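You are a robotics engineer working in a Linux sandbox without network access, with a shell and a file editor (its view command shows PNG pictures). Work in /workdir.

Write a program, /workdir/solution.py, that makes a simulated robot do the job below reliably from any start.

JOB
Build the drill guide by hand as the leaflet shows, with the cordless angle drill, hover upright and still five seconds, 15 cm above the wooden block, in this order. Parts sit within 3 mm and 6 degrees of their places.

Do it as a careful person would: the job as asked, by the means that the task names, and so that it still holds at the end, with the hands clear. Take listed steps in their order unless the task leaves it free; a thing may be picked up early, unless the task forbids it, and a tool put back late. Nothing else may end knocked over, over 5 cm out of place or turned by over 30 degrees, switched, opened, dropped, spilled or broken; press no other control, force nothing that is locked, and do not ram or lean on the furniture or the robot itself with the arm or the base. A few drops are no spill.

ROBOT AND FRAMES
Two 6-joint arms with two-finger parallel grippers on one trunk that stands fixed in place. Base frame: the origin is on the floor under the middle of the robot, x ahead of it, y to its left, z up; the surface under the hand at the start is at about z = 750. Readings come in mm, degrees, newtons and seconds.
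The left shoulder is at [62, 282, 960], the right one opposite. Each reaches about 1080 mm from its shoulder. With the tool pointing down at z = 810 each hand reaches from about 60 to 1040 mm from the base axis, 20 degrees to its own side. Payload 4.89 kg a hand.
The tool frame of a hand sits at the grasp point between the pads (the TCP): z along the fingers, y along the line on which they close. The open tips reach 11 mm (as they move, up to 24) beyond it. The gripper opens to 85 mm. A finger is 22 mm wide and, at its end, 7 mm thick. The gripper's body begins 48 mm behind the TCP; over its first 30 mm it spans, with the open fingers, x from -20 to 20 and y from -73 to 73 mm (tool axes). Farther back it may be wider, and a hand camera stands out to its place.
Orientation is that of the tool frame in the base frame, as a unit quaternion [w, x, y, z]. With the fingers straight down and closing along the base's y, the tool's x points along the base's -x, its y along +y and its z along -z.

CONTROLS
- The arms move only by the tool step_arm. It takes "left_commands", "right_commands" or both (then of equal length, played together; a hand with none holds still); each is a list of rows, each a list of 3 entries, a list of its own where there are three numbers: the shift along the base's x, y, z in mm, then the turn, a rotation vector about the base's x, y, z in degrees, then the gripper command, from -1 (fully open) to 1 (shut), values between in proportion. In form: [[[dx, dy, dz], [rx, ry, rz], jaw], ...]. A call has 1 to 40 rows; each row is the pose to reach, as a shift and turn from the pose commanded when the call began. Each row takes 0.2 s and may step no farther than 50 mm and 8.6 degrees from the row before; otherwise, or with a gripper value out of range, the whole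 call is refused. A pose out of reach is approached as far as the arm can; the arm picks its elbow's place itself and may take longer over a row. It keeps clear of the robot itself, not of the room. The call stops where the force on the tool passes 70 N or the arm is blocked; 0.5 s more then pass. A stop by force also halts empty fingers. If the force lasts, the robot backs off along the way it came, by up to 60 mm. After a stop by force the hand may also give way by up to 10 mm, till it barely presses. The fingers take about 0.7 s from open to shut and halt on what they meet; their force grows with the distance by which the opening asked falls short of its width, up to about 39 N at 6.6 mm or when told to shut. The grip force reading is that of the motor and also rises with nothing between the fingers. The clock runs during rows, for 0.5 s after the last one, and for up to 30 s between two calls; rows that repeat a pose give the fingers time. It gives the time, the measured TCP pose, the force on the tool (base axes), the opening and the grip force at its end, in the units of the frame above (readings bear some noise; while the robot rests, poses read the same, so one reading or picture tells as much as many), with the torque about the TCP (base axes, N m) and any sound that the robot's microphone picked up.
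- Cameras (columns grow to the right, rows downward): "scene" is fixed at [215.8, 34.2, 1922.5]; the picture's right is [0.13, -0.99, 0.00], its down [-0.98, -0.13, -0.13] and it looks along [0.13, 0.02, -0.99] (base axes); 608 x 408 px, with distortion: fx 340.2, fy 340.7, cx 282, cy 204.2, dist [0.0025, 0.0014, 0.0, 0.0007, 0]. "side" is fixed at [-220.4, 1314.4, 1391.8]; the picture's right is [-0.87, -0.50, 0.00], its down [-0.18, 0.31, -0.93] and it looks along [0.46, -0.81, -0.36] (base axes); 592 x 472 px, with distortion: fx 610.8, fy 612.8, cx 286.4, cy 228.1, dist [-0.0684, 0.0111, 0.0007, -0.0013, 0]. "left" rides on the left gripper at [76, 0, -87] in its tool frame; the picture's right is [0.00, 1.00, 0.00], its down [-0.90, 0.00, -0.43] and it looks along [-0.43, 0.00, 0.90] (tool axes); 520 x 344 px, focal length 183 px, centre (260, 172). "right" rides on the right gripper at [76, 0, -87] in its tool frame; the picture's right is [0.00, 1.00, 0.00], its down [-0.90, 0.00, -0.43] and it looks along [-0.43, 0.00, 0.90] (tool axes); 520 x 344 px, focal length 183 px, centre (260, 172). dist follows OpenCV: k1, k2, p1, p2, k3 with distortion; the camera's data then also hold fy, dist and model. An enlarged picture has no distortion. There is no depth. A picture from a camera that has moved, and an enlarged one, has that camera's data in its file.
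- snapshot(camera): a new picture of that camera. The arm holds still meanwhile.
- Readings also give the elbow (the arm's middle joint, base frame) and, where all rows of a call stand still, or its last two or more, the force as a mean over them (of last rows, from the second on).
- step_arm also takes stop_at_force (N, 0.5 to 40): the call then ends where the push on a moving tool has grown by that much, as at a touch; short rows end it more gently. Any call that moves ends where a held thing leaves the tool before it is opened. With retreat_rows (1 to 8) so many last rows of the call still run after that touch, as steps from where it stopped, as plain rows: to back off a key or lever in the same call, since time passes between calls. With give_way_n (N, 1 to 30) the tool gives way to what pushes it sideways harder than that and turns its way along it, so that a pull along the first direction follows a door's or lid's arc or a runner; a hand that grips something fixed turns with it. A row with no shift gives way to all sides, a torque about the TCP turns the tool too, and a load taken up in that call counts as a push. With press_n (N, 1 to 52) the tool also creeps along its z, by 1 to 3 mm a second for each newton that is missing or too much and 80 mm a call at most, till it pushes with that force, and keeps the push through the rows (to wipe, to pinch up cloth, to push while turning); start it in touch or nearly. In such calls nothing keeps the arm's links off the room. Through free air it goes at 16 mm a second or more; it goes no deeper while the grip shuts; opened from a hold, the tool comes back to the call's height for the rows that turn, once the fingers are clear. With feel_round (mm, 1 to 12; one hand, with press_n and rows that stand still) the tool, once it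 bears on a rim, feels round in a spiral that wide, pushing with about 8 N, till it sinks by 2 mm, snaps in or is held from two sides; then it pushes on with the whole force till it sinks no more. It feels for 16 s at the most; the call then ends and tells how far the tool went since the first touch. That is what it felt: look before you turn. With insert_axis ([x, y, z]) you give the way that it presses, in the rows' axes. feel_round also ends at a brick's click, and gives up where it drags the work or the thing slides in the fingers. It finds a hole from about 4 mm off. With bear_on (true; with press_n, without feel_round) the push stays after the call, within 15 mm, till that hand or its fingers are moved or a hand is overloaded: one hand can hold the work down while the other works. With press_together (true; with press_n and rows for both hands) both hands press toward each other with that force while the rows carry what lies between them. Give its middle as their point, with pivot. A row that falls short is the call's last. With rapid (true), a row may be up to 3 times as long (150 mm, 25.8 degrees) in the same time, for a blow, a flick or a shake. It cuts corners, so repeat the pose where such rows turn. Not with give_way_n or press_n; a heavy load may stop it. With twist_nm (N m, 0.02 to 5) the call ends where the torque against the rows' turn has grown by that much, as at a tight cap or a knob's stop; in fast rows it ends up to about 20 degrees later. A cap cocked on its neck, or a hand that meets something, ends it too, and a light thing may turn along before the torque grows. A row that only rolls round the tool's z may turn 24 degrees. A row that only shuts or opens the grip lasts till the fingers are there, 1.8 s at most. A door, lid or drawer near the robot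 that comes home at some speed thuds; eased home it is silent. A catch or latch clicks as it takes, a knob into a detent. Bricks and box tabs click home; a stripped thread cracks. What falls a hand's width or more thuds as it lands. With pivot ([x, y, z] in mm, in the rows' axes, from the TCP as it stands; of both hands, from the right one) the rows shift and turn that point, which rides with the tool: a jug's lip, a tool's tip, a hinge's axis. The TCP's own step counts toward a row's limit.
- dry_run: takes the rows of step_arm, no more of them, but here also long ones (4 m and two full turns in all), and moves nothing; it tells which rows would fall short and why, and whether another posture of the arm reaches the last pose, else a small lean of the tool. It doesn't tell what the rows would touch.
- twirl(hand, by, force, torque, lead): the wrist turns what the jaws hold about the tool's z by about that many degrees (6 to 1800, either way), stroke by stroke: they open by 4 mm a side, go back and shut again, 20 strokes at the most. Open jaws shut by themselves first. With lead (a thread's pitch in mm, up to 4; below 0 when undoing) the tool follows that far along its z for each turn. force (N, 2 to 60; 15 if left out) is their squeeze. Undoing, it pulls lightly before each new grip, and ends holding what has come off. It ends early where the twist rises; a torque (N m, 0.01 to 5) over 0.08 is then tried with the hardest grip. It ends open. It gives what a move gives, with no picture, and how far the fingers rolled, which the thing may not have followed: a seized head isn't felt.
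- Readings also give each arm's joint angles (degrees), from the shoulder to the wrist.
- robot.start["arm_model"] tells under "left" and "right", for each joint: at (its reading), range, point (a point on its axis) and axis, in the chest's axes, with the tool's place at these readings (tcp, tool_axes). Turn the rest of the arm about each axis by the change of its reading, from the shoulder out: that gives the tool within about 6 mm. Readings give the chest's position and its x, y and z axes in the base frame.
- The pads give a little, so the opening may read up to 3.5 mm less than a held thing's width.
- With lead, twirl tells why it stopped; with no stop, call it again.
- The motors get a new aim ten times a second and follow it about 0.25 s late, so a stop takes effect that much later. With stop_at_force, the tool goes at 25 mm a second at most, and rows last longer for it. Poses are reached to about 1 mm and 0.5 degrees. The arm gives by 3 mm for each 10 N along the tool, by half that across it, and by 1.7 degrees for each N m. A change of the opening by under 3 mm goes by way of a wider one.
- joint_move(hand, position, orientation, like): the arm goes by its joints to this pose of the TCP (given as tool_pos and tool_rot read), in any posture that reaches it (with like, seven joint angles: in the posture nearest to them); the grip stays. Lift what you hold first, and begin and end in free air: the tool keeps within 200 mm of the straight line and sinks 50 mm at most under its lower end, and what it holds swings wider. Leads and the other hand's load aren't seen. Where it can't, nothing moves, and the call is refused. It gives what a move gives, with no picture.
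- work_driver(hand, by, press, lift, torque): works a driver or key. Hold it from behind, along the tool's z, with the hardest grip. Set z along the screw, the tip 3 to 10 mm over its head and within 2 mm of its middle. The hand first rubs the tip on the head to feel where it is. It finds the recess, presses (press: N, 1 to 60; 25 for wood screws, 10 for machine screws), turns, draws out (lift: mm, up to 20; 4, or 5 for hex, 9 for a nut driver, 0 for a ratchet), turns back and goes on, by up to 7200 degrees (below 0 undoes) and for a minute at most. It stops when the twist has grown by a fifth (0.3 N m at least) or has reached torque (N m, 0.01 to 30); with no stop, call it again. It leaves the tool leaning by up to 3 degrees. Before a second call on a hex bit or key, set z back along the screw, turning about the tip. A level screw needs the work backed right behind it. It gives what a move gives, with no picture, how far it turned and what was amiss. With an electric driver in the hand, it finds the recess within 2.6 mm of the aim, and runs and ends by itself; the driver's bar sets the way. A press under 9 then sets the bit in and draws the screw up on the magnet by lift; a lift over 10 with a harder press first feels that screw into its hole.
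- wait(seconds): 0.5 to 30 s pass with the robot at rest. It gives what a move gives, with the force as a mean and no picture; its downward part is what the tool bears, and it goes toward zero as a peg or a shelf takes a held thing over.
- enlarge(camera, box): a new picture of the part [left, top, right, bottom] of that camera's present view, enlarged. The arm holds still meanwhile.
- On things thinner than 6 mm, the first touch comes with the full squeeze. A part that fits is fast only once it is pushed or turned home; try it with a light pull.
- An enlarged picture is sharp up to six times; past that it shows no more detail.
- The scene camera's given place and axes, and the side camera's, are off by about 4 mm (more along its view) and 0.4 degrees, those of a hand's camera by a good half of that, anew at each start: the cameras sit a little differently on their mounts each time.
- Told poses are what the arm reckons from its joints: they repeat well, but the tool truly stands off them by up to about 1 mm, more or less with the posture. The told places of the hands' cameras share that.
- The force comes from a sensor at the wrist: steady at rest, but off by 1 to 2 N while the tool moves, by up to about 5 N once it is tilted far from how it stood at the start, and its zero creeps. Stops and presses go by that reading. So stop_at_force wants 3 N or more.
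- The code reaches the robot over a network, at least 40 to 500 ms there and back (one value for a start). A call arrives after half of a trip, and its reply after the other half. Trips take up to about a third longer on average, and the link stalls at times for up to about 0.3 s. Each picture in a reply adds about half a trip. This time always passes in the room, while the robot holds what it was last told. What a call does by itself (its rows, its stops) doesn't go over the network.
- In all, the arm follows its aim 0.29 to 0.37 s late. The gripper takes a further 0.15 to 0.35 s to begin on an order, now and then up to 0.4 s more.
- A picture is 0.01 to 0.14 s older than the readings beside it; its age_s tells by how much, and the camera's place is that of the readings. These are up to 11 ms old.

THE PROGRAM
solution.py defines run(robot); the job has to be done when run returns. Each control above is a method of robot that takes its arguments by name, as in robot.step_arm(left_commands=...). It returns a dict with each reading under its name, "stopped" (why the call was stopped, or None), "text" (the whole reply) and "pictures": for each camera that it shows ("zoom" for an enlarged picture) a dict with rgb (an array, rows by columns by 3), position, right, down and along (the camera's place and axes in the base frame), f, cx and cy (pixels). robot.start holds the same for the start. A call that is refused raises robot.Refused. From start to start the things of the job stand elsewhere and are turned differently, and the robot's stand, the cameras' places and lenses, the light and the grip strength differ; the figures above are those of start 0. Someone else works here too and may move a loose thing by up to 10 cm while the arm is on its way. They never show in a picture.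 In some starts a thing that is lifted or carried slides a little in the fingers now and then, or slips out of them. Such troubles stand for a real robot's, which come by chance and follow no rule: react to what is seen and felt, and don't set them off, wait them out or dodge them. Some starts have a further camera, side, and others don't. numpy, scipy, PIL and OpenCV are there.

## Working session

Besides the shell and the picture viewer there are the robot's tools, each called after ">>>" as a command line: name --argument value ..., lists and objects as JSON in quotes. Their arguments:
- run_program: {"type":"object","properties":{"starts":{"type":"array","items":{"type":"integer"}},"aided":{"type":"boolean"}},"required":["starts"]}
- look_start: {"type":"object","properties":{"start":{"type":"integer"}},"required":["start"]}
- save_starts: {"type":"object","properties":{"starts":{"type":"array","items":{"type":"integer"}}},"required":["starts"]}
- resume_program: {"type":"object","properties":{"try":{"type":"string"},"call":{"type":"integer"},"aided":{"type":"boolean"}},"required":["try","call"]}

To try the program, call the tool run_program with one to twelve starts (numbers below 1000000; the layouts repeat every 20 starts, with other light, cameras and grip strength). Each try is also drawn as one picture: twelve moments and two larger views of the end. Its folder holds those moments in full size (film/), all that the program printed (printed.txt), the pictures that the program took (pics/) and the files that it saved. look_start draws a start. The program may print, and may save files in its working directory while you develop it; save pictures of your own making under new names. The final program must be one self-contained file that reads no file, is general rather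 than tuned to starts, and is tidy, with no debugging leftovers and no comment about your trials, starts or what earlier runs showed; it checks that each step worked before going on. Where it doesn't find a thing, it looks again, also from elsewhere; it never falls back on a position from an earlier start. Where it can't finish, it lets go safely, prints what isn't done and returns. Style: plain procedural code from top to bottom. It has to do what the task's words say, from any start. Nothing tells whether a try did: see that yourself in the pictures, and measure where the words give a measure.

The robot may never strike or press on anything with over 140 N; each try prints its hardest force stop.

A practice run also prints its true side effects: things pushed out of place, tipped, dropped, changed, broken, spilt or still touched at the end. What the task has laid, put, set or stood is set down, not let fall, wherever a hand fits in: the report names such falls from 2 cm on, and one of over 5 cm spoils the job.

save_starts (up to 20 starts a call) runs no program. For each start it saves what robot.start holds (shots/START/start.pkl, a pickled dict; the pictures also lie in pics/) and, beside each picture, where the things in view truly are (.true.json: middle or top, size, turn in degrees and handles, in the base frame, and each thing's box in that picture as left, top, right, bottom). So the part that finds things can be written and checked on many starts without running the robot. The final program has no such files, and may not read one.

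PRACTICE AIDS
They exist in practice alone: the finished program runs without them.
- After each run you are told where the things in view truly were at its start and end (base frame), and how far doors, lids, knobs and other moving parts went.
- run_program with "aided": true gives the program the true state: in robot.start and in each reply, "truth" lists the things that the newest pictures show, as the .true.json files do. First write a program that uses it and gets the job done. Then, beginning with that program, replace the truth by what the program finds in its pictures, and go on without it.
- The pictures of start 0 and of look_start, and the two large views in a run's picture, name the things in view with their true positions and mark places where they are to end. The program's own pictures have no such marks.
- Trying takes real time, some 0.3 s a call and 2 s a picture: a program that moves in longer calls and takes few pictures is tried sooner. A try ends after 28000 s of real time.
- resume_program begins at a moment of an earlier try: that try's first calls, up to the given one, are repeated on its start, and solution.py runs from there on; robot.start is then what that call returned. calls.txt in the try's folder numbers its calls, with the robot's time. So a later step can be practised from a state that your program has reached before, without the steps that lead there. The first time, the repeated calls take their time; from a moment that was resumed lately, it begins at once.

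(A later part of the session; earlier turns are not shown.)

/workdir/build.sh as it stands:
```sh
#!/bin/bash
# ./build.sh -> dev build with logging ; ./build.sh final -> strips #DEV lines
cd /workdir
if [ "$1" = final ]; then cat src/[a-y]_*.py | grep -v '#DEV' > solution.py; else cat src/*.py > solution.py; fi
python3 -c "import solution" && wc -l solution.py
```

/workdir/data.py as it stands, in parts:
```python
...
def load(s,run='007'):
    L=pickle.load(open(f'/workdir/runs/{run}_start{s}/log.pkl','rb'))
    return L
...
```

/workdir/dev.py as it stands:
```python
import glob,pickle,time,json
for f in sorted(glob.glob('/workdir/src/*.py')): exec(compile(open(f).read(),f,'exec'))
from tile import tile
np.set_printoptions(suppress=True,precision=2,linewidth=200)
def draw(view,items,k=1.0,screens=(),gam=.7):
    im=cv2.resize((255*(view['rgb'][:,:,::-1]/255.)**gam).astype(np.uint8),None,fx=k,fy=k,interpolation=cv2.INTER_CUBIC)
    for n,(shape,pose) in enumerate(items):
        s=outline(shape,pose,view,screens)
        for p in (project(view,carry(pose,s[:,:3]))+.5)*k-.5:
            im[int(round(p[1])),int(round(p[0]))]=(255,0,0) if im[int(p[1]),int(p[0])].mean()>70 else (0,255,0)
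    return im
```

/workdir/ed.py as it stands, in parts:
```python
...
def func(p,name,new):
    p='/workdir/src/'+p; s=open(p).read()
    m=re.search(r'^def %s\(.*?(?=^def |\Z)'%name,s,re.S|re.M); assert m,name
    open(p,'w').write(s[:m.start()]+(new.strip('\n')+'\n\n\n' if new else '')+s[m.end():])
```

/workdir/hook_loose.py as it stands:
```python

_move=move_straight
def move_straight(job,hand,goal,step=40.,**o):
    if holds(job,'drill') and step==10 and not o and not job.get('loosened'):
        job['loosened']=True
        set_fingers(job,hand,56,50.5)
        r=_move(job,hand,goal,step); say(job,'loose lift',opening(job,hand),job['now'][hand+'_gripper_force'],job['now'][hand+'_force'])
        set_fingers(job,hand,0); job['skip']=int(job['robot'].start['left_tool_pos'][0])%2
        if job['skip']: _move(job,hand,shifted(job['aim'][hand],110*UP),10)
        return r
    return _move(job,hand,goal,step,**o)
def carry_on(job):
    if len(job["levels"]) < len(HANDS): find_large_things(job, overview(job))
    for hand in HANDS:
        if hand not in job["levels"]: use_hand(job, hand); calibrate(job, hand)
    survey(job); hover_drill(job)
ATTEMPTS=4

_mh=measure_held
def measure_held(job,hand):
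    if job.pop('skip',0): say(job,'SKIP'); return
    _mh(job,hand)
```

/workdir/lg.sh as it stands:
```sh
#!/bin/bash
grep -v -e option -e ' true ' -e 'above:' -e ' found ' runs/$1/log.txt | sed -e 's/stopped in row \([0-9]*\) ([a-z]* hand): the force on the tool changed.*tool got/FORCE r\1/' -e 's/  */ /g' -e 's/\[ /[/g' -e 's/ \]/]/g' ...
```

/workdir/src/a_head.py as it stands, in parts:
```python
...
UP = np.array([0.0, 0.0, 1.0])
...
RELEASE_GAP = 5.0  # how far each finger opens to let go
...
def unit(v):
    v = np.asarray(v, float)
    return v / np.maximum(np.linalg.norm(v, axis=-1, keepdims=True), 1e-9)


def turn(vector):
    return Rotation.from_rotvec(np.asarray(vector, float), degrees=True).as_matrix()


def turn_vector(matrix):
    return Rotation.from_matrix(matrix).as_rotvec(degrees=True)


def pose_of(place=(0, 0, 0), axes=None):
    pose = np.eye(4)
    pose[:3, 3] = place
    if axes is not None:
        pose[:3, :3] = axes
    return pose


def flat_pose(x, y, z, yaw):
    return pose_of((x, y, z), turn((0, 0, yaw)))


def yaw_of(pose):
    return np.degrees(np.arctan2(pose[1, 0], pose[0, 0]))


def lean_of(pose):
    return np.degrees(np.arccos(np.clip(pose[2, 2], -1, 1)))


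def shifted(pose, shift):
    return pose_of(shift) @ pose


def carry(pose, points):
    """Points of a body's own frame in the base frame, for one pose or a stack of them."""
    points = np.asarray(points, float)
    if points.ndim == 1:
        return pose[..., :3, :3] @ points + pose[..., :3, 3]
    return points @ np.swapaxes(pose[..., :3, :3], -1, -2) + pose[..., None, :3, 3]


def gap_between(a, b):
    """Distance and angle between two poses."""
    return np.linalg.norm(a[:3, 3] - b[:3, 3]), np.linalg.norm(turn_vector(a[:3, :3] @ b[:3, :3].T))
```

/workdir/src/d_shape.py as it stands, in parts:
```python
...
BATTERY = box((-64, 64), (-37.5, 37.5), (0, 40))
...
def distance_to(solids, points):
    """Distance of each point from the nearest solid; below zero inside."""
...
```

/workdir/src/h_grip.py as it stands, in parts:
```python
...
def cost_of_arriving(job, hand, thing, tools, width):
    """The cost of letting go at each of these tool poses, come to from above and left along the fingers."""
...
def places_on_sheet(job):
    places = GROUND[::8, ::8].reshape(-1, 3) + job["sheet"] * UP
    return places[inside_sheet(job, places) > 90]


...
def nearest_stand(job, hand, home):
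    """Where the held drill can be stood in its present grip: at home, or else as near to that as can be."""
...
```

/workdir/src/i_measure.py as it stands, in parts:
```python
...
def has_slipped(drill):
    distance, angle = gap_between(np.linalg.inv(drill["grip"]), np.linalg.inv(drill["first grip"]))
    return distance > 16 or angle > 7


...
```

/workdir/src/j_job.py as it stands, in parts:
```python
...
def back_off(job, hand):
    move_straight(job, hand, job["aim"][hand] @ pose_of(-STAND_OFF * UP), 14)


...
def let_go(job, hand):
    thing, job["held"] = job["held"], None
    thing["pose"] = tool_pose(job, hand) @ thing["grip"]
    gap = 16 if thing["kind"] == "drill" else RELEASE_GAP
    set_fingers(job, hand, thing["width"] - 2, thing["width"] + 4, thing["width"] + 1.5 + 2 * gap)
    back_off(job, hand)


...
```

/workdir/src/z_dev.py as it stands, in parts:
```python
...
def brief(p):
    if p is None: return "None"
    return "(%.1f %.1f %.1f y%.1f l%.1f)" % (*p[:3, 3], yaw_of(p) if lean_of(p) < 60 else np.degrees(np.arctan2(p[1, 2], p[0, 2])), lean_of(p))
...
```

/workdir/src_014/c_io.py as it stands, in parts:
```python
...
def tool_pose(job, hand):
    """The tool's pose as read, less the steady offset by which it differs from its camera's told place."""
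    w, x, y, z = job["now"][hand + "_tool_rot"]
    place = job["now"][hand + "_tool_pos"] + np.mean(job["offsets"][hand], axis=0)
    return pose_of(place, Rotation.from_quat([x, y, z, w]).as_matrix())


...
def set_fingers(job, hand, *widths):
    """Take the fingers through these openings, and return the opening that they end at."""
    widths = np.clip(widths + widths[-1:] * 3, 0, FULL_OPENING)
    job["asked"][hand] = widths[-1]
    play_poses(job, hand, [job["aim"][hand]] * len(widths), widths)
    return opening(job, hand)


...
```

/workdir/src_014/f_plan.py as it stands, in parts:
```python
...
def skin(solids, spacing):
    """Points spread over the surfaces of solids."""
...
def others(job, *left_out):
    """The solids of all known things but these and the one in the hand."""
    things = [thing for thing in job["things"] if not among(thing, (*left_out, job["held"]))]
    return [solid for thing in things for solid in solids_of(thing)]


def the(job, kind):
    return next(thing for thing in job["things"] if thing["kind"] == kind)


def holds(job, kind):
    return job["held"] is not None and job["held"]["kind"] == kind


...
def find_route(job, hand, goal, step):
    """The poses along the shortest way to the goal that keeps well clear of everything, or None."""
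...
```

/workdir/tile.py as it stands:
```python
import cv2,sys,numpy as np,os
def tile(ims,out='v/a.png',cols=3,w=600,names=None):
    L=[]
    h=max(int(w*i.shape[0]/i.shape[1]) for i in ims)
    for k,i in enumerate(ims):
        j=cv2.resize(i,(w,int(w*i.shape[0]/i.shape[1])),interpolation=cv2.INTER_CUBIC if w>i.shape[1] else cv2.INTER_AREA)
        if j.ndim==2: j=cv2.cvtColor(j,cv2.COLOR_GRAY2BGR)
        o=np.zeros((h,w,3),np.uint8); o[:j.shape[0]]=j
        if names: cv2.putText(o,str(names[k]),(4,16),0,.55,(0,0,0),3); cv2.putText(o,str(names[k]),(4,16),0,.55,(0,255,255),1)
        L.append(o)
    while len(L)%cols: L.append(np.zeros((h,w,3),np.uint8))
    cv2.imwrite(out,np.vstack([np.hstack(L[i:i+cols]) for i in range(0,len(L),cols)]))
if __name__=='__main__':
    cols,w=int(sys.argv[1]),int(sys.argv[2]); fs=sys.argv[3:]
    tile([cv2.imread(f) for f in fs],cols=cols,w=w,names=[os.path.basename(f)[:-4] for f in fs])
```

```bash
cd /workdir && cat show.py && python3 show.py 020_start65 42 43 44 45 46 65 && python3 - <<'E'
import pickle,numpy as np
np.set_printoptions(suppress=True,precision=1)
L=pickle.load(open('runs/020_start65/log.pkl','rb'))['log']
for i in (42,43,44,45,46,47,48):
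    v=L[i]
    t=[t for t in v['truth'] or [] if t['name']=='cordless angle drill']
    print(i,v['tag'],v['hand'],v['opening'],v['tool'][:3,3],v['tool'][:3,2],v['tool'][:3,1],t and (t[0]['centre'],t[0]['yaw'],t[0]['tilt']))
    if v['held']: 
        g=np.linalg.inv(v['held']['grip']); print('   tool in drill',g[:3,3],g[:3,2].round(2).tolist(),g[:3,1].round(2).tolist())
E
```

```text
# show.py RUN_startN idx... : logged views with the model of the state after them
from dev import *
import sys
def show(args,cols=4,w=480):
    ims=[];names=[]
    for a in args:
        if 'start' in a: L=pickle.load(open(f'runs/{a}/log.pkl','rb'))['log']; continue
        i=int(a); v=L[i]; n=L[min(i+1,len(L)-1)]
        items=[]
        for t in n['things']:
            if n['held'] is not None and t['kind']==n['held']['kind'] and np.allclose(t['pose'],n['held']['pose']) and v['held'] is not None: items.append((SHAPES[t['kind']],v['tool']@t['grip']))
            else: items.append((SHAPES[t['kind']],t['pose']))
        items=[(s,p) for s,p in items if (p[:3,3]-v['pose'][:3,3])@v['pose'][:3,2]>0 or s is SHAPES['drill']]
        ims.append(draw(v,items,w/520)); names.append(f"{i} {v['tag']}")
    tile(ims,cols=cols,w=w,names=names)
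if __name__=='__main__': show(sys.argv[1:])
42 held drill left 49.9 [ 802.4 -138.9  960.1] [ 0.9 -0.2 -0.2] [0.2 1.  0.1] ([806.0, -159.0, 1001.0], -95.0, 3)
   tool in drill [-21.    0.3 151.9] [0.11, 0.97, -0.24] [-0.99, 0.13, 0.07]
43 held drill right 85.2 [ 664.6 -281.9 1241.2] [ 0.4  0.4 -0.8] [-0.9  0.1 -0.4] ([806.0, -159.0, 1001.0], -95.0, 3)
44 held drill right 85.2 [ 604.5 -148.2 1231.4] [ 0.6  0.  -0.8] [-0.7 -0.5 -0.5] ([806.0, -159.0, 1001.0], -95.0, 3)
45 pre drill right 85.2 [ 419.9 -500.4 1242.3] [-0.   0.4 -0.9] [-0.   0.9  0.4] ([745.0, -156.0, 962.0], -99.0, 7)
46 pre drill left 84.7 [ 745.7 -127.7  927.9] [ 1.  -0.2 -0.2] [0.2 1.  0. ] ([745.0, -156.0, 962.0], -99.0, 7)
47 wide left 84.5 [ 437.5  255.2 1289.4] [ 0.3 -0.1 -1. ] [ 0.   1.  -0.1] ([741.0, -172.0, 956.0], -106.0, 0)
48 wide right 85.2 [ 437.  -205.4 1292.2] [ 0.3  0.1 -1. ] [-0.   1.   0.1] ([741.0, -172.0, 956.0], -106.0, 0)
```

View /workdir/v/a.png

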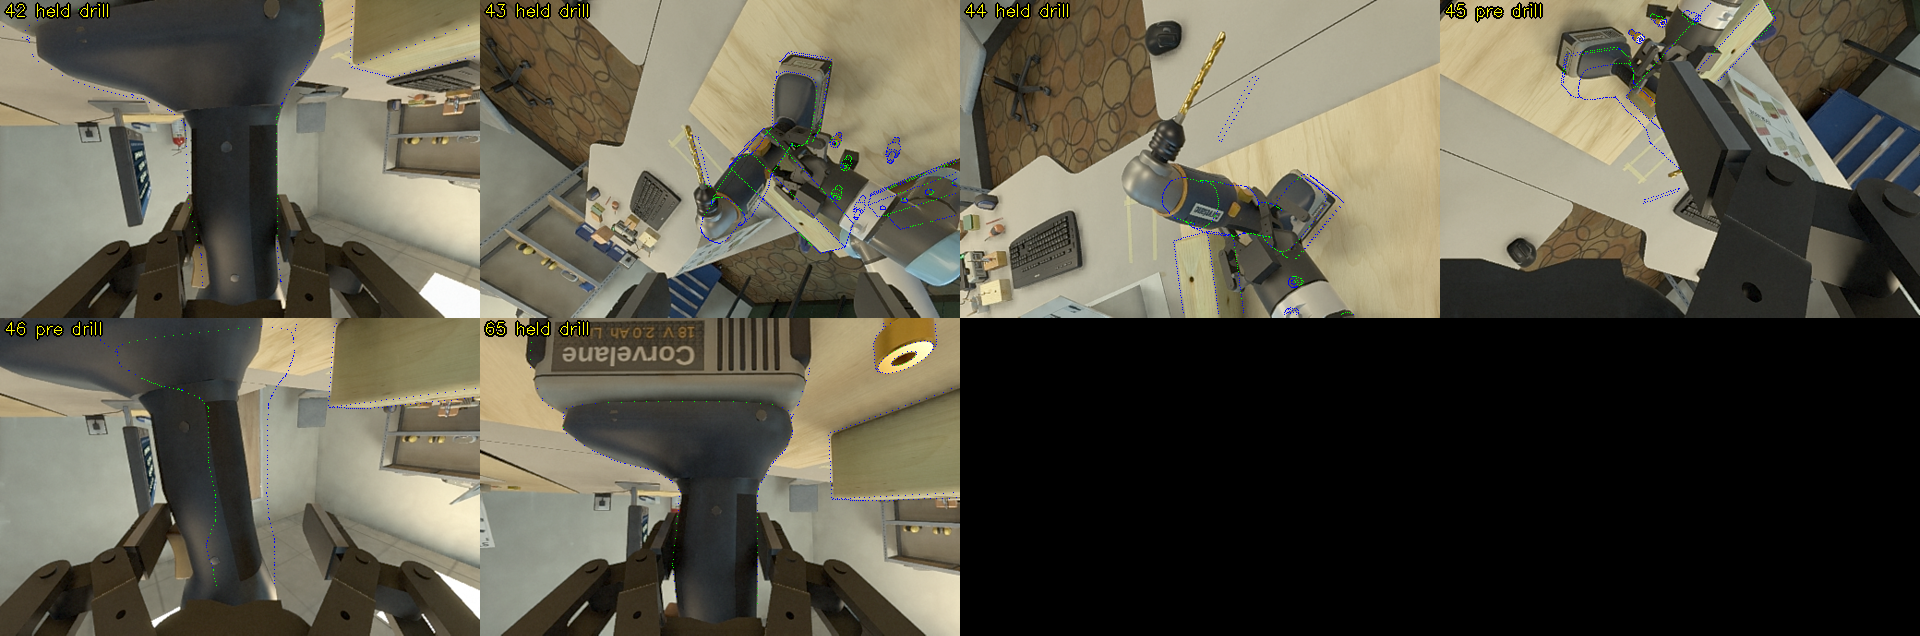

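```bash
cd /workdir && ./lg.sh 020_start47 | tail -40 && python3 - <<'E'
import pickle,numpy as np
np.set_printoptions(suppress=True,precision=1)
L=pickle.load(open('runs/020_start47/log.pkl','rb'))['log']
for i,v in enumerate(L):
  if v['held'] and v['tag']=='held drill':
    t=[t for t in v['truth'] or [] if t['name']=='cordless angle drill']
    g=np.linalg.inv(v['held']['grip']);print(i,v['tag'],v['hand'],v['opening'],v['tool'][:3,3],v['tool'][:3,2].round(2).tolist(),v['tool'][:3,0].round(2).tolist(),t and (t[0]['centre'],t[0]['yaw'],t[0]['tilt']),g[:3,3],g[:3,2].round(2).tolist())
E
cat dev.py | head -60; cat t45.py | head -40
```

```text
 64 #12 cal right 7 [0.32 2.26 -0.44 0.24 -0.11 0.04 574.27 219.76 851.72 -0.01] 0.14 0.07
 112 #19 cal left 7 [-1.11 -0.34 4.56 -0.03 0.02 0.02 574.34 220.88 850.57 0.06] 0.39 0.15
 132 #25 spot black [525. 112.5 761.57] {} (526.4 112.6 761.7) 0.52
 132 #27 spot gold [532.5 -12.5 761.57] {} (533.5 -13.6 761.5) 0.59
 132 #29 spot gold [670. -92.5 761.57] {} (668.8 -90.7 761.4) 0.69
 132 #31 spot post [497.5 -67.5 761.57] {} (497.5 -68.7 761.5) 0.57
 132 #33 spot post [567.5 -182.5 761.57] {} (568.6 -181.8 761.4) 0.57
 172 #35 loose drill (728.5 11.8 761.5 y-65.1 l0.0) 0.6 was (728.0 11.8 761.6 y-65.0 l0.0)
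 172 #35 take drill left z [0.79 0.36 -0.5] in part [0. 0.87 -0.5] w 50.0 gap 16 cost 3.32 to (555.6 211.3 1000.6 y-65.0 l0.0)
 187 #37 pre drill 0.68 0.68 RSS 229
 197 #37 width 50.8 43.9 [3.3, -5.3, 3.1]
 197 #38 held [0.3 -0.3 0. 0.2 0.6 -0.1] 0.57
 203 #38 loose lift 50.8 1.9 [2.3, -1.9, -13.6]
 205 #39 held [42.4 -0.7 -2.7 0.9 7.5 0.] 0.33
 222 #41 watched [39.5 -10.9 -26.9 -6.8 16.9 -7.1] 0.61
 222 #41 TROUBLE the drill has slipped, and needs a new grip
 228 #41 put back (728.5 11.8 761.5 y-65.1 l0.0)
 228 #41 NO ROUTE [718.3 31. 979.17] [719.09 31.19 959.59]
 228 #41 TROUBLE there is no clear way to set the drill down
 228 #41 put back (728.5 11.8 761.5 y-65.1 l0.0)
 228 #41 NO ROUTE [718.3 31. 979.17] [719.09 31.19 959.59]
 228 #41 TROUBLE there is no clear way to set the drill down
 228 #41 put back (728.5 11.8 761.5 y-65.1 l0.0)
 228 #41 NO ROUTE [718.3 31. 979.17] [719.09 31.19 959.59]
 228 #41 TROUBLE there is no clear way to set the drill down
 236 #41 stop: FORCE r26 [79.3 0.3] [2.4, -2.2, -12.0]
 239 #41 SOUND heard click, thud
 261 #45 TROUBLE the drill wasn't found
 294 #49 TROUBLE the drill wasn't found
 325 #53 TROUBLE the drill wasn't found
 352 #55 loose drill (688.6 -15.3 773.3 y-66.5 l17.9) 0.08 was (692.8 -14.7 774.0 y-55.5 l17.9)
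 352 #55 TROUBLE the drill isn't where it was seen
38 held drill left 50.8 [717.5  30.3 886.2] [0.79, 0.36, -0.5] [-0.45, -0.21, -0.87] ([728.0, 13.0, 956.0], -65.0, 0) [-21.5  -2.  124.3] [0.0, 0.87, -0.5]
39 held drill left 50.8 [718.8  31.2 927.2] [0.78, 0.37, -0.5] [-0.46, -0.2, -0.86] ([741.0, 23.0, 967.0], -56.0, 18) [-21.4  -3.2 124.6] [-0.0, 0.87, -0.49]
import glob,pickle,time,json
for f in sorted(glob.glob('/workdir/src/*.py')): exec(compile(open(f).read(),f,'exec'))
from tile import tile
np.set_printoptions(suppress=True,precision=2,linewidth=200)
def draw(view,items,k=1.0,screens=(),gam=.7):
    im=cv2.resize((255*(view['rgb'][:,:,::-1]/255.)**gam).astype(np.uint8),None,fx=k,fy=k,interpolation=cv2.INTER_CUBIC)
    for n,(shape,pose) in enumerate(items):
        s=outline(shape,pose,view,screens)
        for p in (project(view,carry(pose,s[:,:3]))+.5)*k-.5:
            im[int(round(p[1])),int(round(p[0]))]=(255,0,0) if im[int(p[1]),int(p[0])].mean()>70 else (0,255,0)
    return im
from dev import *
for r in ('47','65','61','116'):
    L=pickle.load(open(f'runs/019_start{r}/log.pkl','rb'))['log']; out=[]
    for i in [i for i,v in enumerate(L) if v['tag']=='held drill'][:3]:
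        a,b=L[i],L[i+1]; d=a['held']; tool=a['tool']; t=[t for t in a['truth'] if t['name']=='cordless angle drill'][0]; d['grip']=d['first grip']
        p,s=fit_held_drill(d,tool,[a],((0, 12, 24), range(-12, 13, 6), (0,)), 12, (4, 1, 4, 3, 8, 1)); o='%.2f %s'%(s,has_slipped(dict(d,grip=np.linalg.inv(tool)@p)))
        b['screens']=b['screens']+placed(sum(hand_solids(50),[]),tool); t0=time.time()
        p,s=fit_held_drill(d,tool,[b],((10, 45), range(-30, 31, 5), range(-20, 21, 10)), 24, (6, 4, 6, 5, 5, 5))
        rel=np.linalg.inv(tool@d['first grip'])@p
        print(r,i,o,'| %.2f t%d/%.1f'%(s,t['tilt'],lean_of(p)),(carry(p,(-2.5,0,194))-t['centre']).round(),turn_vector(rel[:3,:3]).round(),'%.1fs'%(time.time()-t0))
```

```bash
cd /workdir && cat ed.py && python3 - <<'E'
from ed import *
func('h_grip.py','nearest_stand','''def nearest_stand(job, hand, home):
    """Where the held drill can be stood in its present grip: at home, or else as near and as upright as can be."""
    drill, foot = job["held"], skin([BATTERY], 15)
    poses = np.array([flat_pose(*place, yaw_of(home) + yaw)
                      for place in [home[:3, 3], *places_on_sheet(job)[::3]] for yaw in range(-75, 76, 15)])
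    poses = np.array([home, *poses[distance_to(others(job) + job["fence"], carry(poses, foot)).min(1) > 10]])
    swing = unit(turn_vector(drill["first grip"][:3, :3].T @ drill["grip"][:3, :3]) * (1, 1, 0))
    poses = np.concatenate([poses @ pose_of(axes=turn(lean * swing)) for lean in (0, 4, 8)])
    poses = poses[np.argsort([np.dot(gap_between(pose, home), (1, 3)) + 3 * lean_of(pose) ** 2 for pose in poses])]
    for batch in np.split(poses, range(1, len(poses), 20)):
        tools = batch @ np.linalg.inv(drill["grip"])
        cost = cost_of_arriving(job, hand, drill, tools, drill["width"] + 20)
        for i in np.flatnonzero(np.isfinite(cost))[:3]:
            if find_route(job, hand, shifted(tools[i], 45 * UP), 40.0) is not None:
                return batch[i]
    return home
''')
func('j_job.py','let_go','''def let_go(job, hand):
    """Open the fingers and back off. A drill that has slipped may hang on them by its trigger, so they sink first."""
    thing, is_drill, job["held"] = job["held"], holds(job, "drill"), None
    thing["pose"] = tool_pose(job, hand) @ thing["grip"]
    set_fingers(job, hand, thing["width"] - 2, thing["width"] + 4, thing["width"] + (5 if is_drill else 1.5 + 2 * RELEASE_GAP))
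    if is_drill:
        if has_slipped(thing):
            move_straight(job, hand, shifted(job["aim"][hand], -12 * UP), 4, stop_at_force=25)
        set_fingers(job, hand, thing["width"] + 34)
    back_off(job, hand)
''')
E
cat > t47.py <<'E'
from dev import *
import sys
for r,i in (('020_start47',39),('020_start65',39),('020_start71',None),('020_start116',None)):
    D=pickle.load(open(f'runs/{r}/log.pkl','rb')); L=D['log']
    k=[k for k,v in enumerate(L) if v['tag']=='watch' or (v['tag']=='held drill' and v['held'] is None)][0]-1
    v=L[k]; hand=v['hand']; things=v['things']; d=the(v,'drill'); d['grip']=v['result']
    def q(p): x,y,z,w=Rotation.from_matrix(p[:3,:3]).as_quat(); return [w,x,y,z]
    job=dict(D,things=things,held=d,sheet=v['sheet'],hand=hand,alone=True,aim={hand:v['tool']},now={hand+'_grip_width':v['opening']})
    t0=time.time(); p=nearest_stand(job,hand,d['pose']); print(r,k,brief(d['pose']),brief(p),round(time.time()-t0,1))
E
python3 t47.py
```

```text
import re
def edit(p,*pairs):
    p='/workdir/src/'+p; s=open(p).read()
    for a,b in pairs:
        assert s.count(a)==1,(p,a,s.count(a))
        s=s.replace(a,b)
    open(p,'w').write(s)
def func(p,name,new):
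    p='/workdir/src/'+p; s=open(p).read()
    m=re.search(r'^def %s\(.*?(?=^def |\Z)'%name,s,re.S|re.M); assert m,name
    open(p,'w').write(s[:m.start()]+(new.strip('\n')+'\n\n\n' if new else '')+s[m.end():])
020_start47 39 (728.5 11.8 761.5 y-65.1 l0.0) (728.5 11.8 761.5 y-20.1 l4.0) 2.9
020_start65 39 (805.5 -155.2 761.9 y-110.5 l0.0) (800.0 -160.0 761.9 y-95.5 l0.0) 0.3
020_start71 39 (678.6 -139.5 761.9 y-64.6 l0.0) (678.6 -139.5 761.9 y-64.6 l4.0) 0.4
020_start116 57 (677.7 -38.6 761.6 y-65.4 l0.0) (660.0 -100.0 761.6 y-80.3 l4.0) 0.6
```

```bash
cd /workdir && python3 - <<'E'
from ed import *
func('j_job.py','let_go','''def let_go(job, hand):
    """Open the fingers and back off. A drill that has slipped may hang on them by its trigger, so they sink first."""
    thing, job["held"] = job["held"], None
    thing["pose"], width = tool_pose(job, hand) @ thing["grip"], thing["width"]
    if thing["kind"] == "drill":
        set_fingers(job, hand, width - 2, width + 5)
        if has_slipped(thing):
            move_straight(job, hand, shifted(job["aim"][hand], -12 * UP), 4, stop_at_force=25)
        set_fingers(job, hand, width + 34)
    else:
        set_fingers(job, hand, width - 2, width + 4, width + 1.5 + 2 * RELEASE_GAP)
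    back_off(job, hand)
''')
E
./build.sh && cat hook_loose.py >> solution.py
```

```text
1977 solution.py
```

>>> run_program --starts '[47,65,71,61]' --aided true

```text
start 47: the program ran to its end; ended at 448 s after 109 calls; force stops 3, the hardest at 372 N; side effects: none; picture: runs/021_start47/film.png
truly, at the start (base frame, mm): guide post middle [569.0, -184.0, 799.0], turned -144.0 degrees; guide post middle [498.0, -71.0, 799.0], turned 80.0 degrees; guide bar middle [337.0, -13.0, 784.0], turned 119.0 degrees; gold drill bushing middle [534.0, -16.0, 779.0], turned -21.0 degrees; black drill bushing middle [527.0, 110.0, 779.0], turned 16.0 degrees; gold drill bushing middle [669.0, -93.0, 779.0], turned 54.0 degrees; cordless angle drill middle [728.0, 12.0, 956.0], turned -65.0 degrees; wooden block middle [556.0, 208.0, 806.0], turned 90.0 degrees; gold drill bit middle [755.0, -45.0, 1074.0], turned -35.0 degrees; drill chuck middle [737.0, -6.0, 1074.0], turned to -0.0 degrees (shut 0.0, open 360.0); drill direction switch middle [725.0, 20.0, 974.0], slid to -0.0 (shut -5.0, open 5.0); drill trigger middle [730.0, 8.0, 941.0], slid to -0.0 (shut 0.0, open 7.0); bar clamp middle [424.0, 305.0, 681.0], turned 152.0 degrees; plywood sheet middle [582.0, -9.0, 756.0], turned 90.0 degrees; guide parts board middle [385.0, -60.0, 781.0], turned -90.0 degrees; two amp-hour battery pack middle [729.0, 10.0, 798.0], turned -65.0 degrees
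truly, at the end (base frame, mm): guide post middle [571.0, -185.0, 773.0], turned -115.0 degrees; guide post middle [606.0, -115.0, 773.0], turned 60.0 degrees; guide bar middle [382.0, -53.0, 773.0], turned 115.0 degrees; gold drill bushing middle [579.0, -51.0, 771.0], turned -46.0 degrees; black drill bushing middle [550.0, 95.0, 779.0], turned 17.0 degrees; gold drill bushing middle [752.0, -130.0, 771.0], turned -118.0 degrees; cordless angle drill middle [970.0, 161.0, 782.0], turned -7.0 degrees; wooden block middle [580.0, 192.0, 806.0], turned 91.0 degrees; two amp-hour battery pack middle [955.0, 4.0, 799.0], turned -7.0 degrees; drill trigger middle [972.0, 146.0, 783.0], slid to -0.0 (shut 0.0, open 7.0); drill direction switch middle [965.0, 180.0, 786.0], slid to -5.0 (shut -5.0, open 5.0); plywood sheet middle [610.0, -24.0, 756.0], turned 91.0 degrees; drill chuck middle [1003.0, 275.0, 767.0], turned to -0.0 degrees (shut 0.0, open 360.0); gold drill bit middle [1045.0, 270.0, 761.0], turned -96.0 degrees; masking tape strip middle [802.0, 409.0, 750.0], turned 170.0 degrees; guide parts board middle [467.0, -105.0, 781.0], turned -88.0 degrees
truly, parts that move: drill chuck turns from 0 (shut) to 360 (open) degrees: -0 at the start, -0 to -0 on the way, -0 at the end; drill direction switch slides from -5 (shut) to 5 (open) mm: -0 at the start, -5 to -0 on the way, -5 at the end; drill trigger slides from 0 (shut) to 7 (open) mm: -0 at the start, -0 to 0.2 on the way, -0 at the end; sliding clamp jaw slides from 0 (shut) to 135 (open) mm: 41.7 at the start, 41.7 to 41.7 on the way, 41.7 at the end; clamp pump lever turns from 0 (shut) to 19 (open) degrees: -0 at the start, -0 to -0 on the way, -0 at the end
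Trouble: the drill has slipped, and needs a new grip
Trouble: there is no clear way to set the drill down
Trouble: there is no clear way to set the drill down
Trouble: there is no clear way to set the drill down
Trouble: the block wasn't found
Trouble: the drill wasn't found
Trouble: the drill wasn't found
Trouble: the other hand can't get out of the way
Not done: fit the post, fit the post, fit the bar, fit the black bushing, fit the gold bushing, fit the gold bushing, hover the drill, put the drill back

start 65: the program ran to its end; ended at 363 s after 143 calls; force stops 0; side effects: none; picture: runs/021_start65/film.png
truly, at the start (base frame, mm): guide post middle [660.0, 98.0, 799.0], turned -29.0 degrees; guide post middle [628.0, -69.0, 799.0], turned 177.0 degrees; guide bar middle [374.0, 22.0, 776.0], turned -142.0 degrees; gold drill bushing middle [711.0, -9.0, 779.0], turned 172.0 degrees; black drill bushing middle [721.0, 85.0, 779.0], turned -109.0 degrees; gold drill bushing middle [739.0, -62.0, 779.0], turned 90.0 degrees; cordless angle drill middle [806.0, -153.0, 956.0], turned -110.0 degrees; wooden block middle [823.0, 107.0, 806.0], turned 45.0 degrees; gold drill bit middle [785.0, -212.0, 1074.0], turned -80.0 degrees; drill chuck middle [800.0, -172.0, 1074.0], turned to -0.0 degrees (shut 0.0, open 360.0); drill direction switch middle [809.0, -145.0, 974.0], slid to -0.0 (shut -5.0, open 5.0); drill trigger middle [805.0, -157.0, 941.0], slid to -0.0 (shut 0.0, open 7.0); guide parts board middle [513.0, 39.0, 781.0], turned -135.0 degrees
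truly, at the end (base frame, mm): guide post middle [660.0, 98.0, 799.0], turned -29.0 degrees; guide post middle [628.0, -69.0, 799.0], turned 177.0 degrees; guide bar middle [364.0, 24.0, 772.0], turned -136.0 degrees; gold drill bushing middle [711.0, -9.0, 779.0], turned 172.0 degrees; black drill bushing middle [721.0, 85.0, 779.0], turned -109.0 degrees; gold drill bushing middle [739.0, -62.0, 779.0], turned 90.0 degrees; cordless angle drill middle [808.0, -152.0, 956.0], turned -111.0 degrees; wooden block middle [823.0, 107.0, 806.0], turned 45.0 degrees
truly, parts that move: drill chuck turns from 0 (shut) to 360 (open) degrees: -0 at the start, -0 to -0 on the way, -0 at the end; drill direction switch slides from -5 (shut) to 5 (open) mm: -0 at the start, -0 to -0 on the way, 0 at the end; drill trigger slides from 0 (shut) to 7 (open) mm: -0 at the start, -0 to 0.1 on the way, -0 at the end; sliding clamp jaw slides from 0 (shut) to 135 (open) mm: 41.7 at the start, 41.7 to 41.7 on the way, 41.7 at the end; clamp release button slides from 0 (shut) to 5 (open) mm: -0 at the start, -0 to -0 on the way, -0 at the end; clamp pump lever turns from 0 (shut) to 19 (open) degrees: -0 at the start, -0 to -0 on the way, -0 at the end
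Trouble: the drill has slipped, and needs a new grip
Trouble: the drill couldn't be stood in its place in this grip
Not done: fit the post, fit the post, fit the bar, fit the black bushing, fit the gold bushing, fit the gold bushing

start 71: the program ran to its end; ended at 350 s after 141 calls; force stops 0; side effects: none; picture: runs/021_start71/film.png
truly, at the start (base frame, mm): guide post middle [526.0, -116.0, 799.0], turned 55.0 degrees; guide post middle [579.0, -279.0, 799.0], turned -104.0 degrees; guide bar middle [289.0, -188.0, 785.0], turned 109.0 degrees; gold drill bushing middle [515.0, -227.0, 779.0], turned -59.0 degrees; black drill bushing middle [572.0, -64.0, 779.0], turned 126.0 degrees; gold drill bushing middle [406.0, -365.0, 771.0], turned -18.0 degrees; cordless angle drill middle [678.0, -137.0, 956.0], turned -65.0 degrees; wooden block middle [506.0, 58.0, 806.0], turned 90.0 degrees; gold drill bit middle [705.0, -195.0, 1074.0], turned -36.0 degrees; drill chuck middle [687.0, -156.0, 1074.0], turned to -0.0 degrees (shut 0.0, open 360.0); drill direction switch middle [675.0, -130.0, 974.0], slid to -0.0 (shut -5.0, open 5.0); drill trigger middle [680.0, -141.0, 941.0], slid to -0.0 (shut 0.0, open 7.0); two amp-hour battery pack middle [679.0, -140.0, 798.0], turned -65.0 degrees; bar clamp middle [374.0, 155.0, 681.0], turned 152.0 degrees; plywood sheet middle [532.0, -158.0, 756.0], turned 90.0 degrees; drill guide leaflet middle [486.0, 434.0, 883.0], turned -93.0 degrees
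truly, at the end (base frame, mm): guide post middle [526.0, -116.0, 799.0], turned 55.0 degrees; guide post middle [579.0, -279.0, 799.0], turned -104.0 degrees; guide bar middle [289.0, -188.0, 785.0], turned 109.0 degrees; gold drill bushing middle [515.0, -227.0, 779.0], turned -59.0 degrees; black drill bushing middle [572.0, -64.0, 779.0], turned 126.0 degrees; gold drill bushing middle [406.0, -365.0, 771.0], turned -18.0 degrees; cordless angle drill middle [678.0, -137.0, 956.0], turned -65.0 degrees; wooden block middle [506.0, 58.0, 806.0], turned 90.0 degrees; drill guide leaflet middle [486.0, 434.0, 883.0], turned -93.0 degrees
truly, parts that move: drill chuck turns from 0 (shut) to 360 (open) degrees: -0 at the start, -0 to -0 on the way, -0 at the end; drill direction switch slides from -5 (shut) to 5 (open) mm: -0 at the start, -0 to -0 on the way, 0 at the end; drill trigger slides from 0 (shut) to 7 (open) mm: -0 at the start, -0 to 0.2 on the way, -0 at the end; sliding clamp jaw slides from 0 (shut) to 135 (open) mm: 41.7 at the start, 41.7 to 41.7 on the way, 41.7 at the end
Trouble: the drill has slipped, and needs a new grip
Trouble: the drill couldn't be stood in its place in this grip
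Not done: fit the post, fit the post, fit the bar, fit the black bushing, fit the gold bushing, fit the gold bushing

start 61: the program ran to its end; ended at 340 s after 143 calls; force stops 0; side effects: none; picture: runs/021_start61/film.png
truly, at the start (base frame, mm): guide post middle [561.0, -54.0, 799.0], turned -66.0 degrees; guide post middle [672.0, 175.0, 799.0], turned 5.0 degrees; guide bar middle [319.0, 108.0, 777.0], turned -102.0 degrees; gold drill bushing middle [474.0, -104.0, 779.0], turned 36.0 degrees; black drill bushing middle [521.0, 65.0, 779.0], turned -179.0 degrees; gold drill bushing middle [596.0, 175.0, 779.0], turned 91.0 degrees; cordless angle drill middle [728.0, 62.0, 956.0], turned -65.0 degrees; wooden block middle [556.0, 258.0, 806.0], turned 90.0 degrees; gold drill bit middle [755.0, 5.0, 1074.0], turned -36.0 degrees; drill chuck middle [737.0, 44.0, 1074.0], turned to -0.0 degrees (shut 0.0, open 360.0); drill direction switch middle [725.0, 70.0, 974.0], slid to -0.0 (shut -5.0, open 5.0); drill trigger middle [730.0, 58.0, 941.0], slid to -0.0 (shut 0.0, open 7.0); bar clamp middle [424.0, 355.0, 681.0], turned 152.0 degrees; guide parts board middle [385.0, -10.0, 781.0], turned -90.0 degrees; plywood sheet middle [582.0, 41.0, 756.0], turned 90.0 degrees
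truly, at the end (base frame, mm): guide post middle [561.0, -54.0, 799.0], turned -66.0 degrees; guide post middle [672.0, 175.0, 799.0], turned 5.0 degrees; guide bar middle [319.0, 108.0, 776.0], turned -102.0 degrees; gold drill bushing middle [474.0, -104.0, 779.0], turned 36.0 degrees; black drill bushing middle [521.0, 65.0, 779.0], turned -179.0 degrees; gold drill bushing middle [596.0, 175.0, 779.0], turned 91.0 degrees; cordless angle drill middle [729.0, 63.0, 956.0], turned -65.0 degrees; wooden block middle [556.0, 258.0, 806.0], turned 90.0 degrees
truly, parts that move: drill chuck turns from 0 (shut) to 360 (open) degrees: -0 at the start, -0 to -0 on the way, 0 at the end; drill direction switch slides from -5 (shut) to 5 (open) mm: -0 at the start, -0 to -0 on the way, 0 at the end; drill trigger slides from 0 (shut) to 7 (open) mm: -0 at the start, -0 to 0.3 on the way, -0 at the end; sliding clamp jaw slides from 0 (shut) to 135 (open) mm: 41.7 at the start, 41.7 to 41.7 on the way, 41.7 at the end
Trouble: the drill has slipped, and needs a new grip
Trouble: the drill couldn't be stood in its place in this grip
Not done: fit the post, fit the post, fit the bar, fit the black bushing, fit the gold bushing, fit the gold bushing
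```

```bash
cd /workdir && grep -v -e option -e ' true ' runs/021_start47/log.txt | tail -32 | cut -c1-420; sed -n 66,110p runs/021_start47/calls.txt | tr '\n' ';'
```

```text
  320 #43    NO ROUTE [854.66  51.86 844.08] [ 360.   207.5 1231.9]
  320 #43    NO ROUTE [854.66  51.86 844.08] [ 360.   127.5 1291.9]
  320 #43    NO ROUTE [854.66  51.86 844.08] [ 420.   207.5 1231.9]
  341 #44    NO ROUTE [854.66  51.86 844.08] [ 650.   157.5 1291.9]
  341 #44    NO ROUTE [854.66  51.86 844.08] [ 590.   157.5 1291.9]
  341 #44    NO ROUTE [854.66  51.86 844.08] [ 650.   157.5 1231.9]
  341 #44    NO ROUTE [854.66  51.86 844.08] [ 590.   157.5 1231.9]
  341 #44    NO ROUTE [854.66  51.86 844.08] [ 650.   237.5 1291.9]
  362 #45   found block (452.2 -302.9 850.9 y-178.4 l0.0) 0.28
  362 #45   found board (465.7 -104.3 761.9 y-87.9 l0.0) 0.55
  362 #45   found drill (665.8 -94.8 761.9 y153.7 l0.0) 0.13
  362 #45 TROUBLE the drill wasn't found
  376 #45    stop: None [54.4  0. ] [6.4, -4.0, 0.3]
  378 #45    NO ROUTE [854.59  51.19 844.08] [ 360.   117.5 1291.9]
  378 #45    NO ROUTE [854.59  51.19 844.08] [ 420.   117.5 1291.9]
  378 #45    NO ROUTE [854.59  51.19 844.08] [ 360.   117.5 1231.9]
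  378 #45    NO ROUTE [854.59  51.19 844.08] [ 300.   117.5 1291.9]
  378 #45    NO ROUTE [854.59  51.19 844.08] [ 360.    37.5 1291.9]
  400 #46    NO ROUTE [854.59  51.19 844.08] [ 680.   147.5 1231.9]
  400 #46    NO ROUTE [854.59  51.19 844.08] [ 610.    67.5 1231.9]
  400 #46    NO ROUTE [854.59  51.19 844.08] [ 610.    67.5 1291.9]
  400 #46    NO ROUTE [854.59  51.19 844.08] [ 610.   147.5 1291.9]
  400 #46    NO ROUTE [854.59  51.19 844.08] [ 610.   147.5 1231.9]
  421 #47   found block (597.8 208.0 850.9 y1.5 l0.0) 0.34
  421 #47   found board (1001.2 -201.6 761.9 y-89.1 l0.0) 0.68
  421 #47   found drill (627.1 -102.1 761.9 y134.0 l0.0) 0.1
  421 #47 TROUBLE the drill wasn't found
  435 #47    stop: None [55.  0.] [6.4, -3.9, -0.5]
  437 #47    NO ROUTE [854.56  51.19 843.95] [ 420.   500.  1241.9]
  437 #47 TROUBLE the other hand can't get out of the way
  442 #47    stop: None [55.   0.1] [6.8, -3.0, 2.5]
  448 #47    NO ROUTE [854.63  51.18 843.55] [ 420.   500.  1241.9]
66 193.2 s enlarge;67 197.2 s step_arm;68 201.2 s step_arm;69 201.6 s enlarge;70 204.4 s step_arm;71 207.0 s step_arm;72 209.2 s step_arm;73 209.7 s enlarge;74 215.6 s step_arm;75 216.0 s enlarge;76 219.5 s step_arm;77 219.8 s enlarge;78 226.4 s step_arm;79 233.1 s step_arm;80 247.8 s step_arm;81 249.8 s step_arm;82 251.8 s step_arm;83 257.7 s step_arm;84 260.1 s step_arm;85 262.2 s step_arm;86 265.3 s step_arm;87 266.6 s step_arm;88 271.5 s step_arm;89 291.7 s step_arm;90 292.1 s enlarge;91 311.6 s step_arm;92 312.0 s enlarge;93 318.6 s step_arm;94 320.3 s step_arm;95 341.0 s step_arm;96 341.4 s enlarge;97 362.4 s step_arm;98 362.8 s enlarge;99 375.8 s step_arm;100 377.6 s step_arm;101 399.8 s step_arm;102 400.2 s enlarge;103 421.4 s step_arm;104 421.8 s enlarge;105 435.1 s step_arm;106 436.9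 s step_arm;107 442.2 s step_arm;108 443.9 s step_arm;109 447.6 s step_arm;
```

View /workdir/runs/021_start47/film.png

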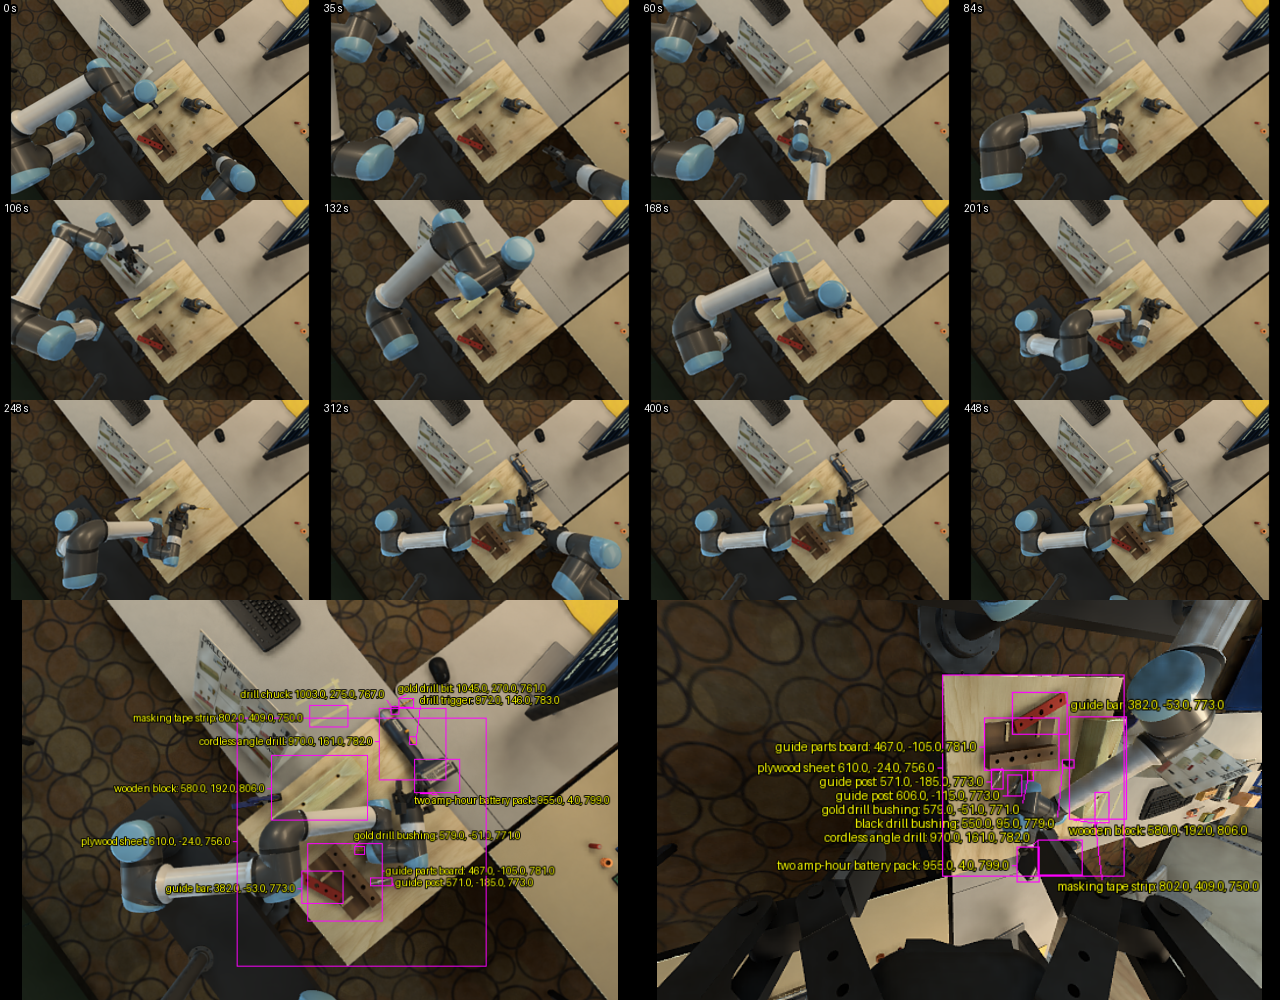

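```bash
cd /workdir; grep -v -e option -e ' true ' runs/021_start47/log.txt | awk '$1>=200 && $1<=272' | cut -c1-480; ls runs/021_start47/film; python3 - <<'E'
import pickle,numpy as np
np.set_printoptions(suppress=True,precision=1)
D=pickle.load(open('runs/021_start47/log.pkl','rb')); print(D['arm'])
E
```

```text
  201 #37    width 50.8 44.0 [0.7, -3.7, 2.1]
  201 #38 held [ 0.6 -0.4 -0.2  0.   0.7 -0. ] 0.57
  207 #38 loose lift 50.8 2.4 [2.5, -1.1, -13.7]
  209 #39 held [42.4 -0.9 -2.2  1.   7.4 -0.1] 0.34
  226 #41 watched [ 39.8 -10.7 -26.2  -6.5  17.   -7.4] 0.61
  226 #41 TROUBLE the drill has slipped, and needs a new grip
  233 #41 put back (728.6 11.9 761.9 y-20.3 l4.0)
  248 #41    stop: None [113.4  25.3] [3.0, -1.5, -13.8]
  248 #41 TROUBLE there is no clear way to set the drill down
  248 #41 put back (728.6 11.9 761.9 y-20.3 l4.0)
  250 #41    stop: None [113.1  25.4] [2.9, -1.3, -13.5]
  250 #41 TROUBLE there is no clear way to set the drill down
  250 #41 put back (728.6 11.9 761.9 y-20.3 l4.0)
  252 #41    stop: None [113.1  25.4] [2.6, -1.8, -13.4]
  252 #41 TROUBLE there is no clear way to set the drill down
  258 #41    stop: stopped in row 25 (left hand): the force on the tool changed by as much as was asked; the commanded pose now lies on the row's line, as far along as the tool got [83.1  0.2] [3.0, -1.5, -12.3]
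  265 #41    SOUND heard thud, click
  265 #41    stop: stopped in row 1 (left hand): the force on the tool passed its limit at 372 N (the readings are from after the stop); the commanded pose is now the measured one [78.9 14.7] [190.6, 5.8, 61.8]
  267 #41    stop: stopped in row 1 (left hand): the force on the tool passed its limit at 272 N (the readings are from after the stop); the commanded pose is now the measured one [58.5  7.1] [40.8, -0.7, -2.0]
  272 #41    stop: stopped in row 1 (left hand): the force on the tool passed its limit at 111 N (the readings are from after the stop); the commanded pose is now the measured one [189.   68.1] [17.4, -8.6, -11.8]
  272 #41    NO ROUTE [855.69  51.46 847.81] [ 390.   315.  1291.9]
  272 #41    NO ROUTE [855.69  51.46 847.81] [ 330.   315.  1291.9]
  272 #41    NO ROUTE [855.69  51.46 847.81] [ 390.   315.  1231.9]
  272 #41    NO ROUTE [855.69  51.46 847.81] [ 390.   235.  1291.9]
  272 #41    NO ROUTE [855.69  51.46 847.81] [ 390.   395.  1291.9]
00_0s.png
01_35s.png
02_60s.png
03_84s.png
04_106s.png
05_132s.png
06_168s.png
07_201s.png
08_248s.png
09_312s.png
10_400s.png
11_448s.png
{'right': {'foot': array([  59.9, -419.9,  959.9]), 'side': 1.0, 'upper': np.float64(424.97547431135797), 'fore': np.float64(391.90802863422897), 'offset': np.float64(133.99997), 'link': np.float64(99.95945897424109), 'tool': np.float64(242.01744071503376), 'range': array([[-170.,  170.],
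       [ -95.,  112.],
       [   2.,  164.],
       [ -66.,  273.],
       [-170.,  170.],
       [-175.,  175.]])}, 'left': {'foot': array([ 59.9, 420.1, 959.9]), 'side': -1.0, 'upper': np.float64(424.9929463173233), 'fore': np.float64(392.01953470686675), 'offset': np.float64(133.98143000000002), 'link': np.float64(100.00504966820877), 'tool': np.float64(242.09517730667562), 'range': array([[-170.,  170.],
       [ -95.,  112.],
       [   2.,  164.],
       [ -66.,  273.],
       [-170.,  170.],
       [-175.,  175.]])}}
```

```bash
cd /workdir && cat > solution.py <<'E'
def run(robot):
    print(robot.start["text"])
    print("DRY", robot.dry_run(left_commands=[[[0,0,0],[0,0,0],1]])["text"])
    r=robot.step_arm(left_commands=[[[0,0,10],[0,0,0],1],[[0,0,20],[0,0,0],1]])
    print("\n".join(l for l in r["text"].split("\n") if not l.startswith(("right","chest"))))
    print([k for k in r])
E
```

```text
(no output)
```

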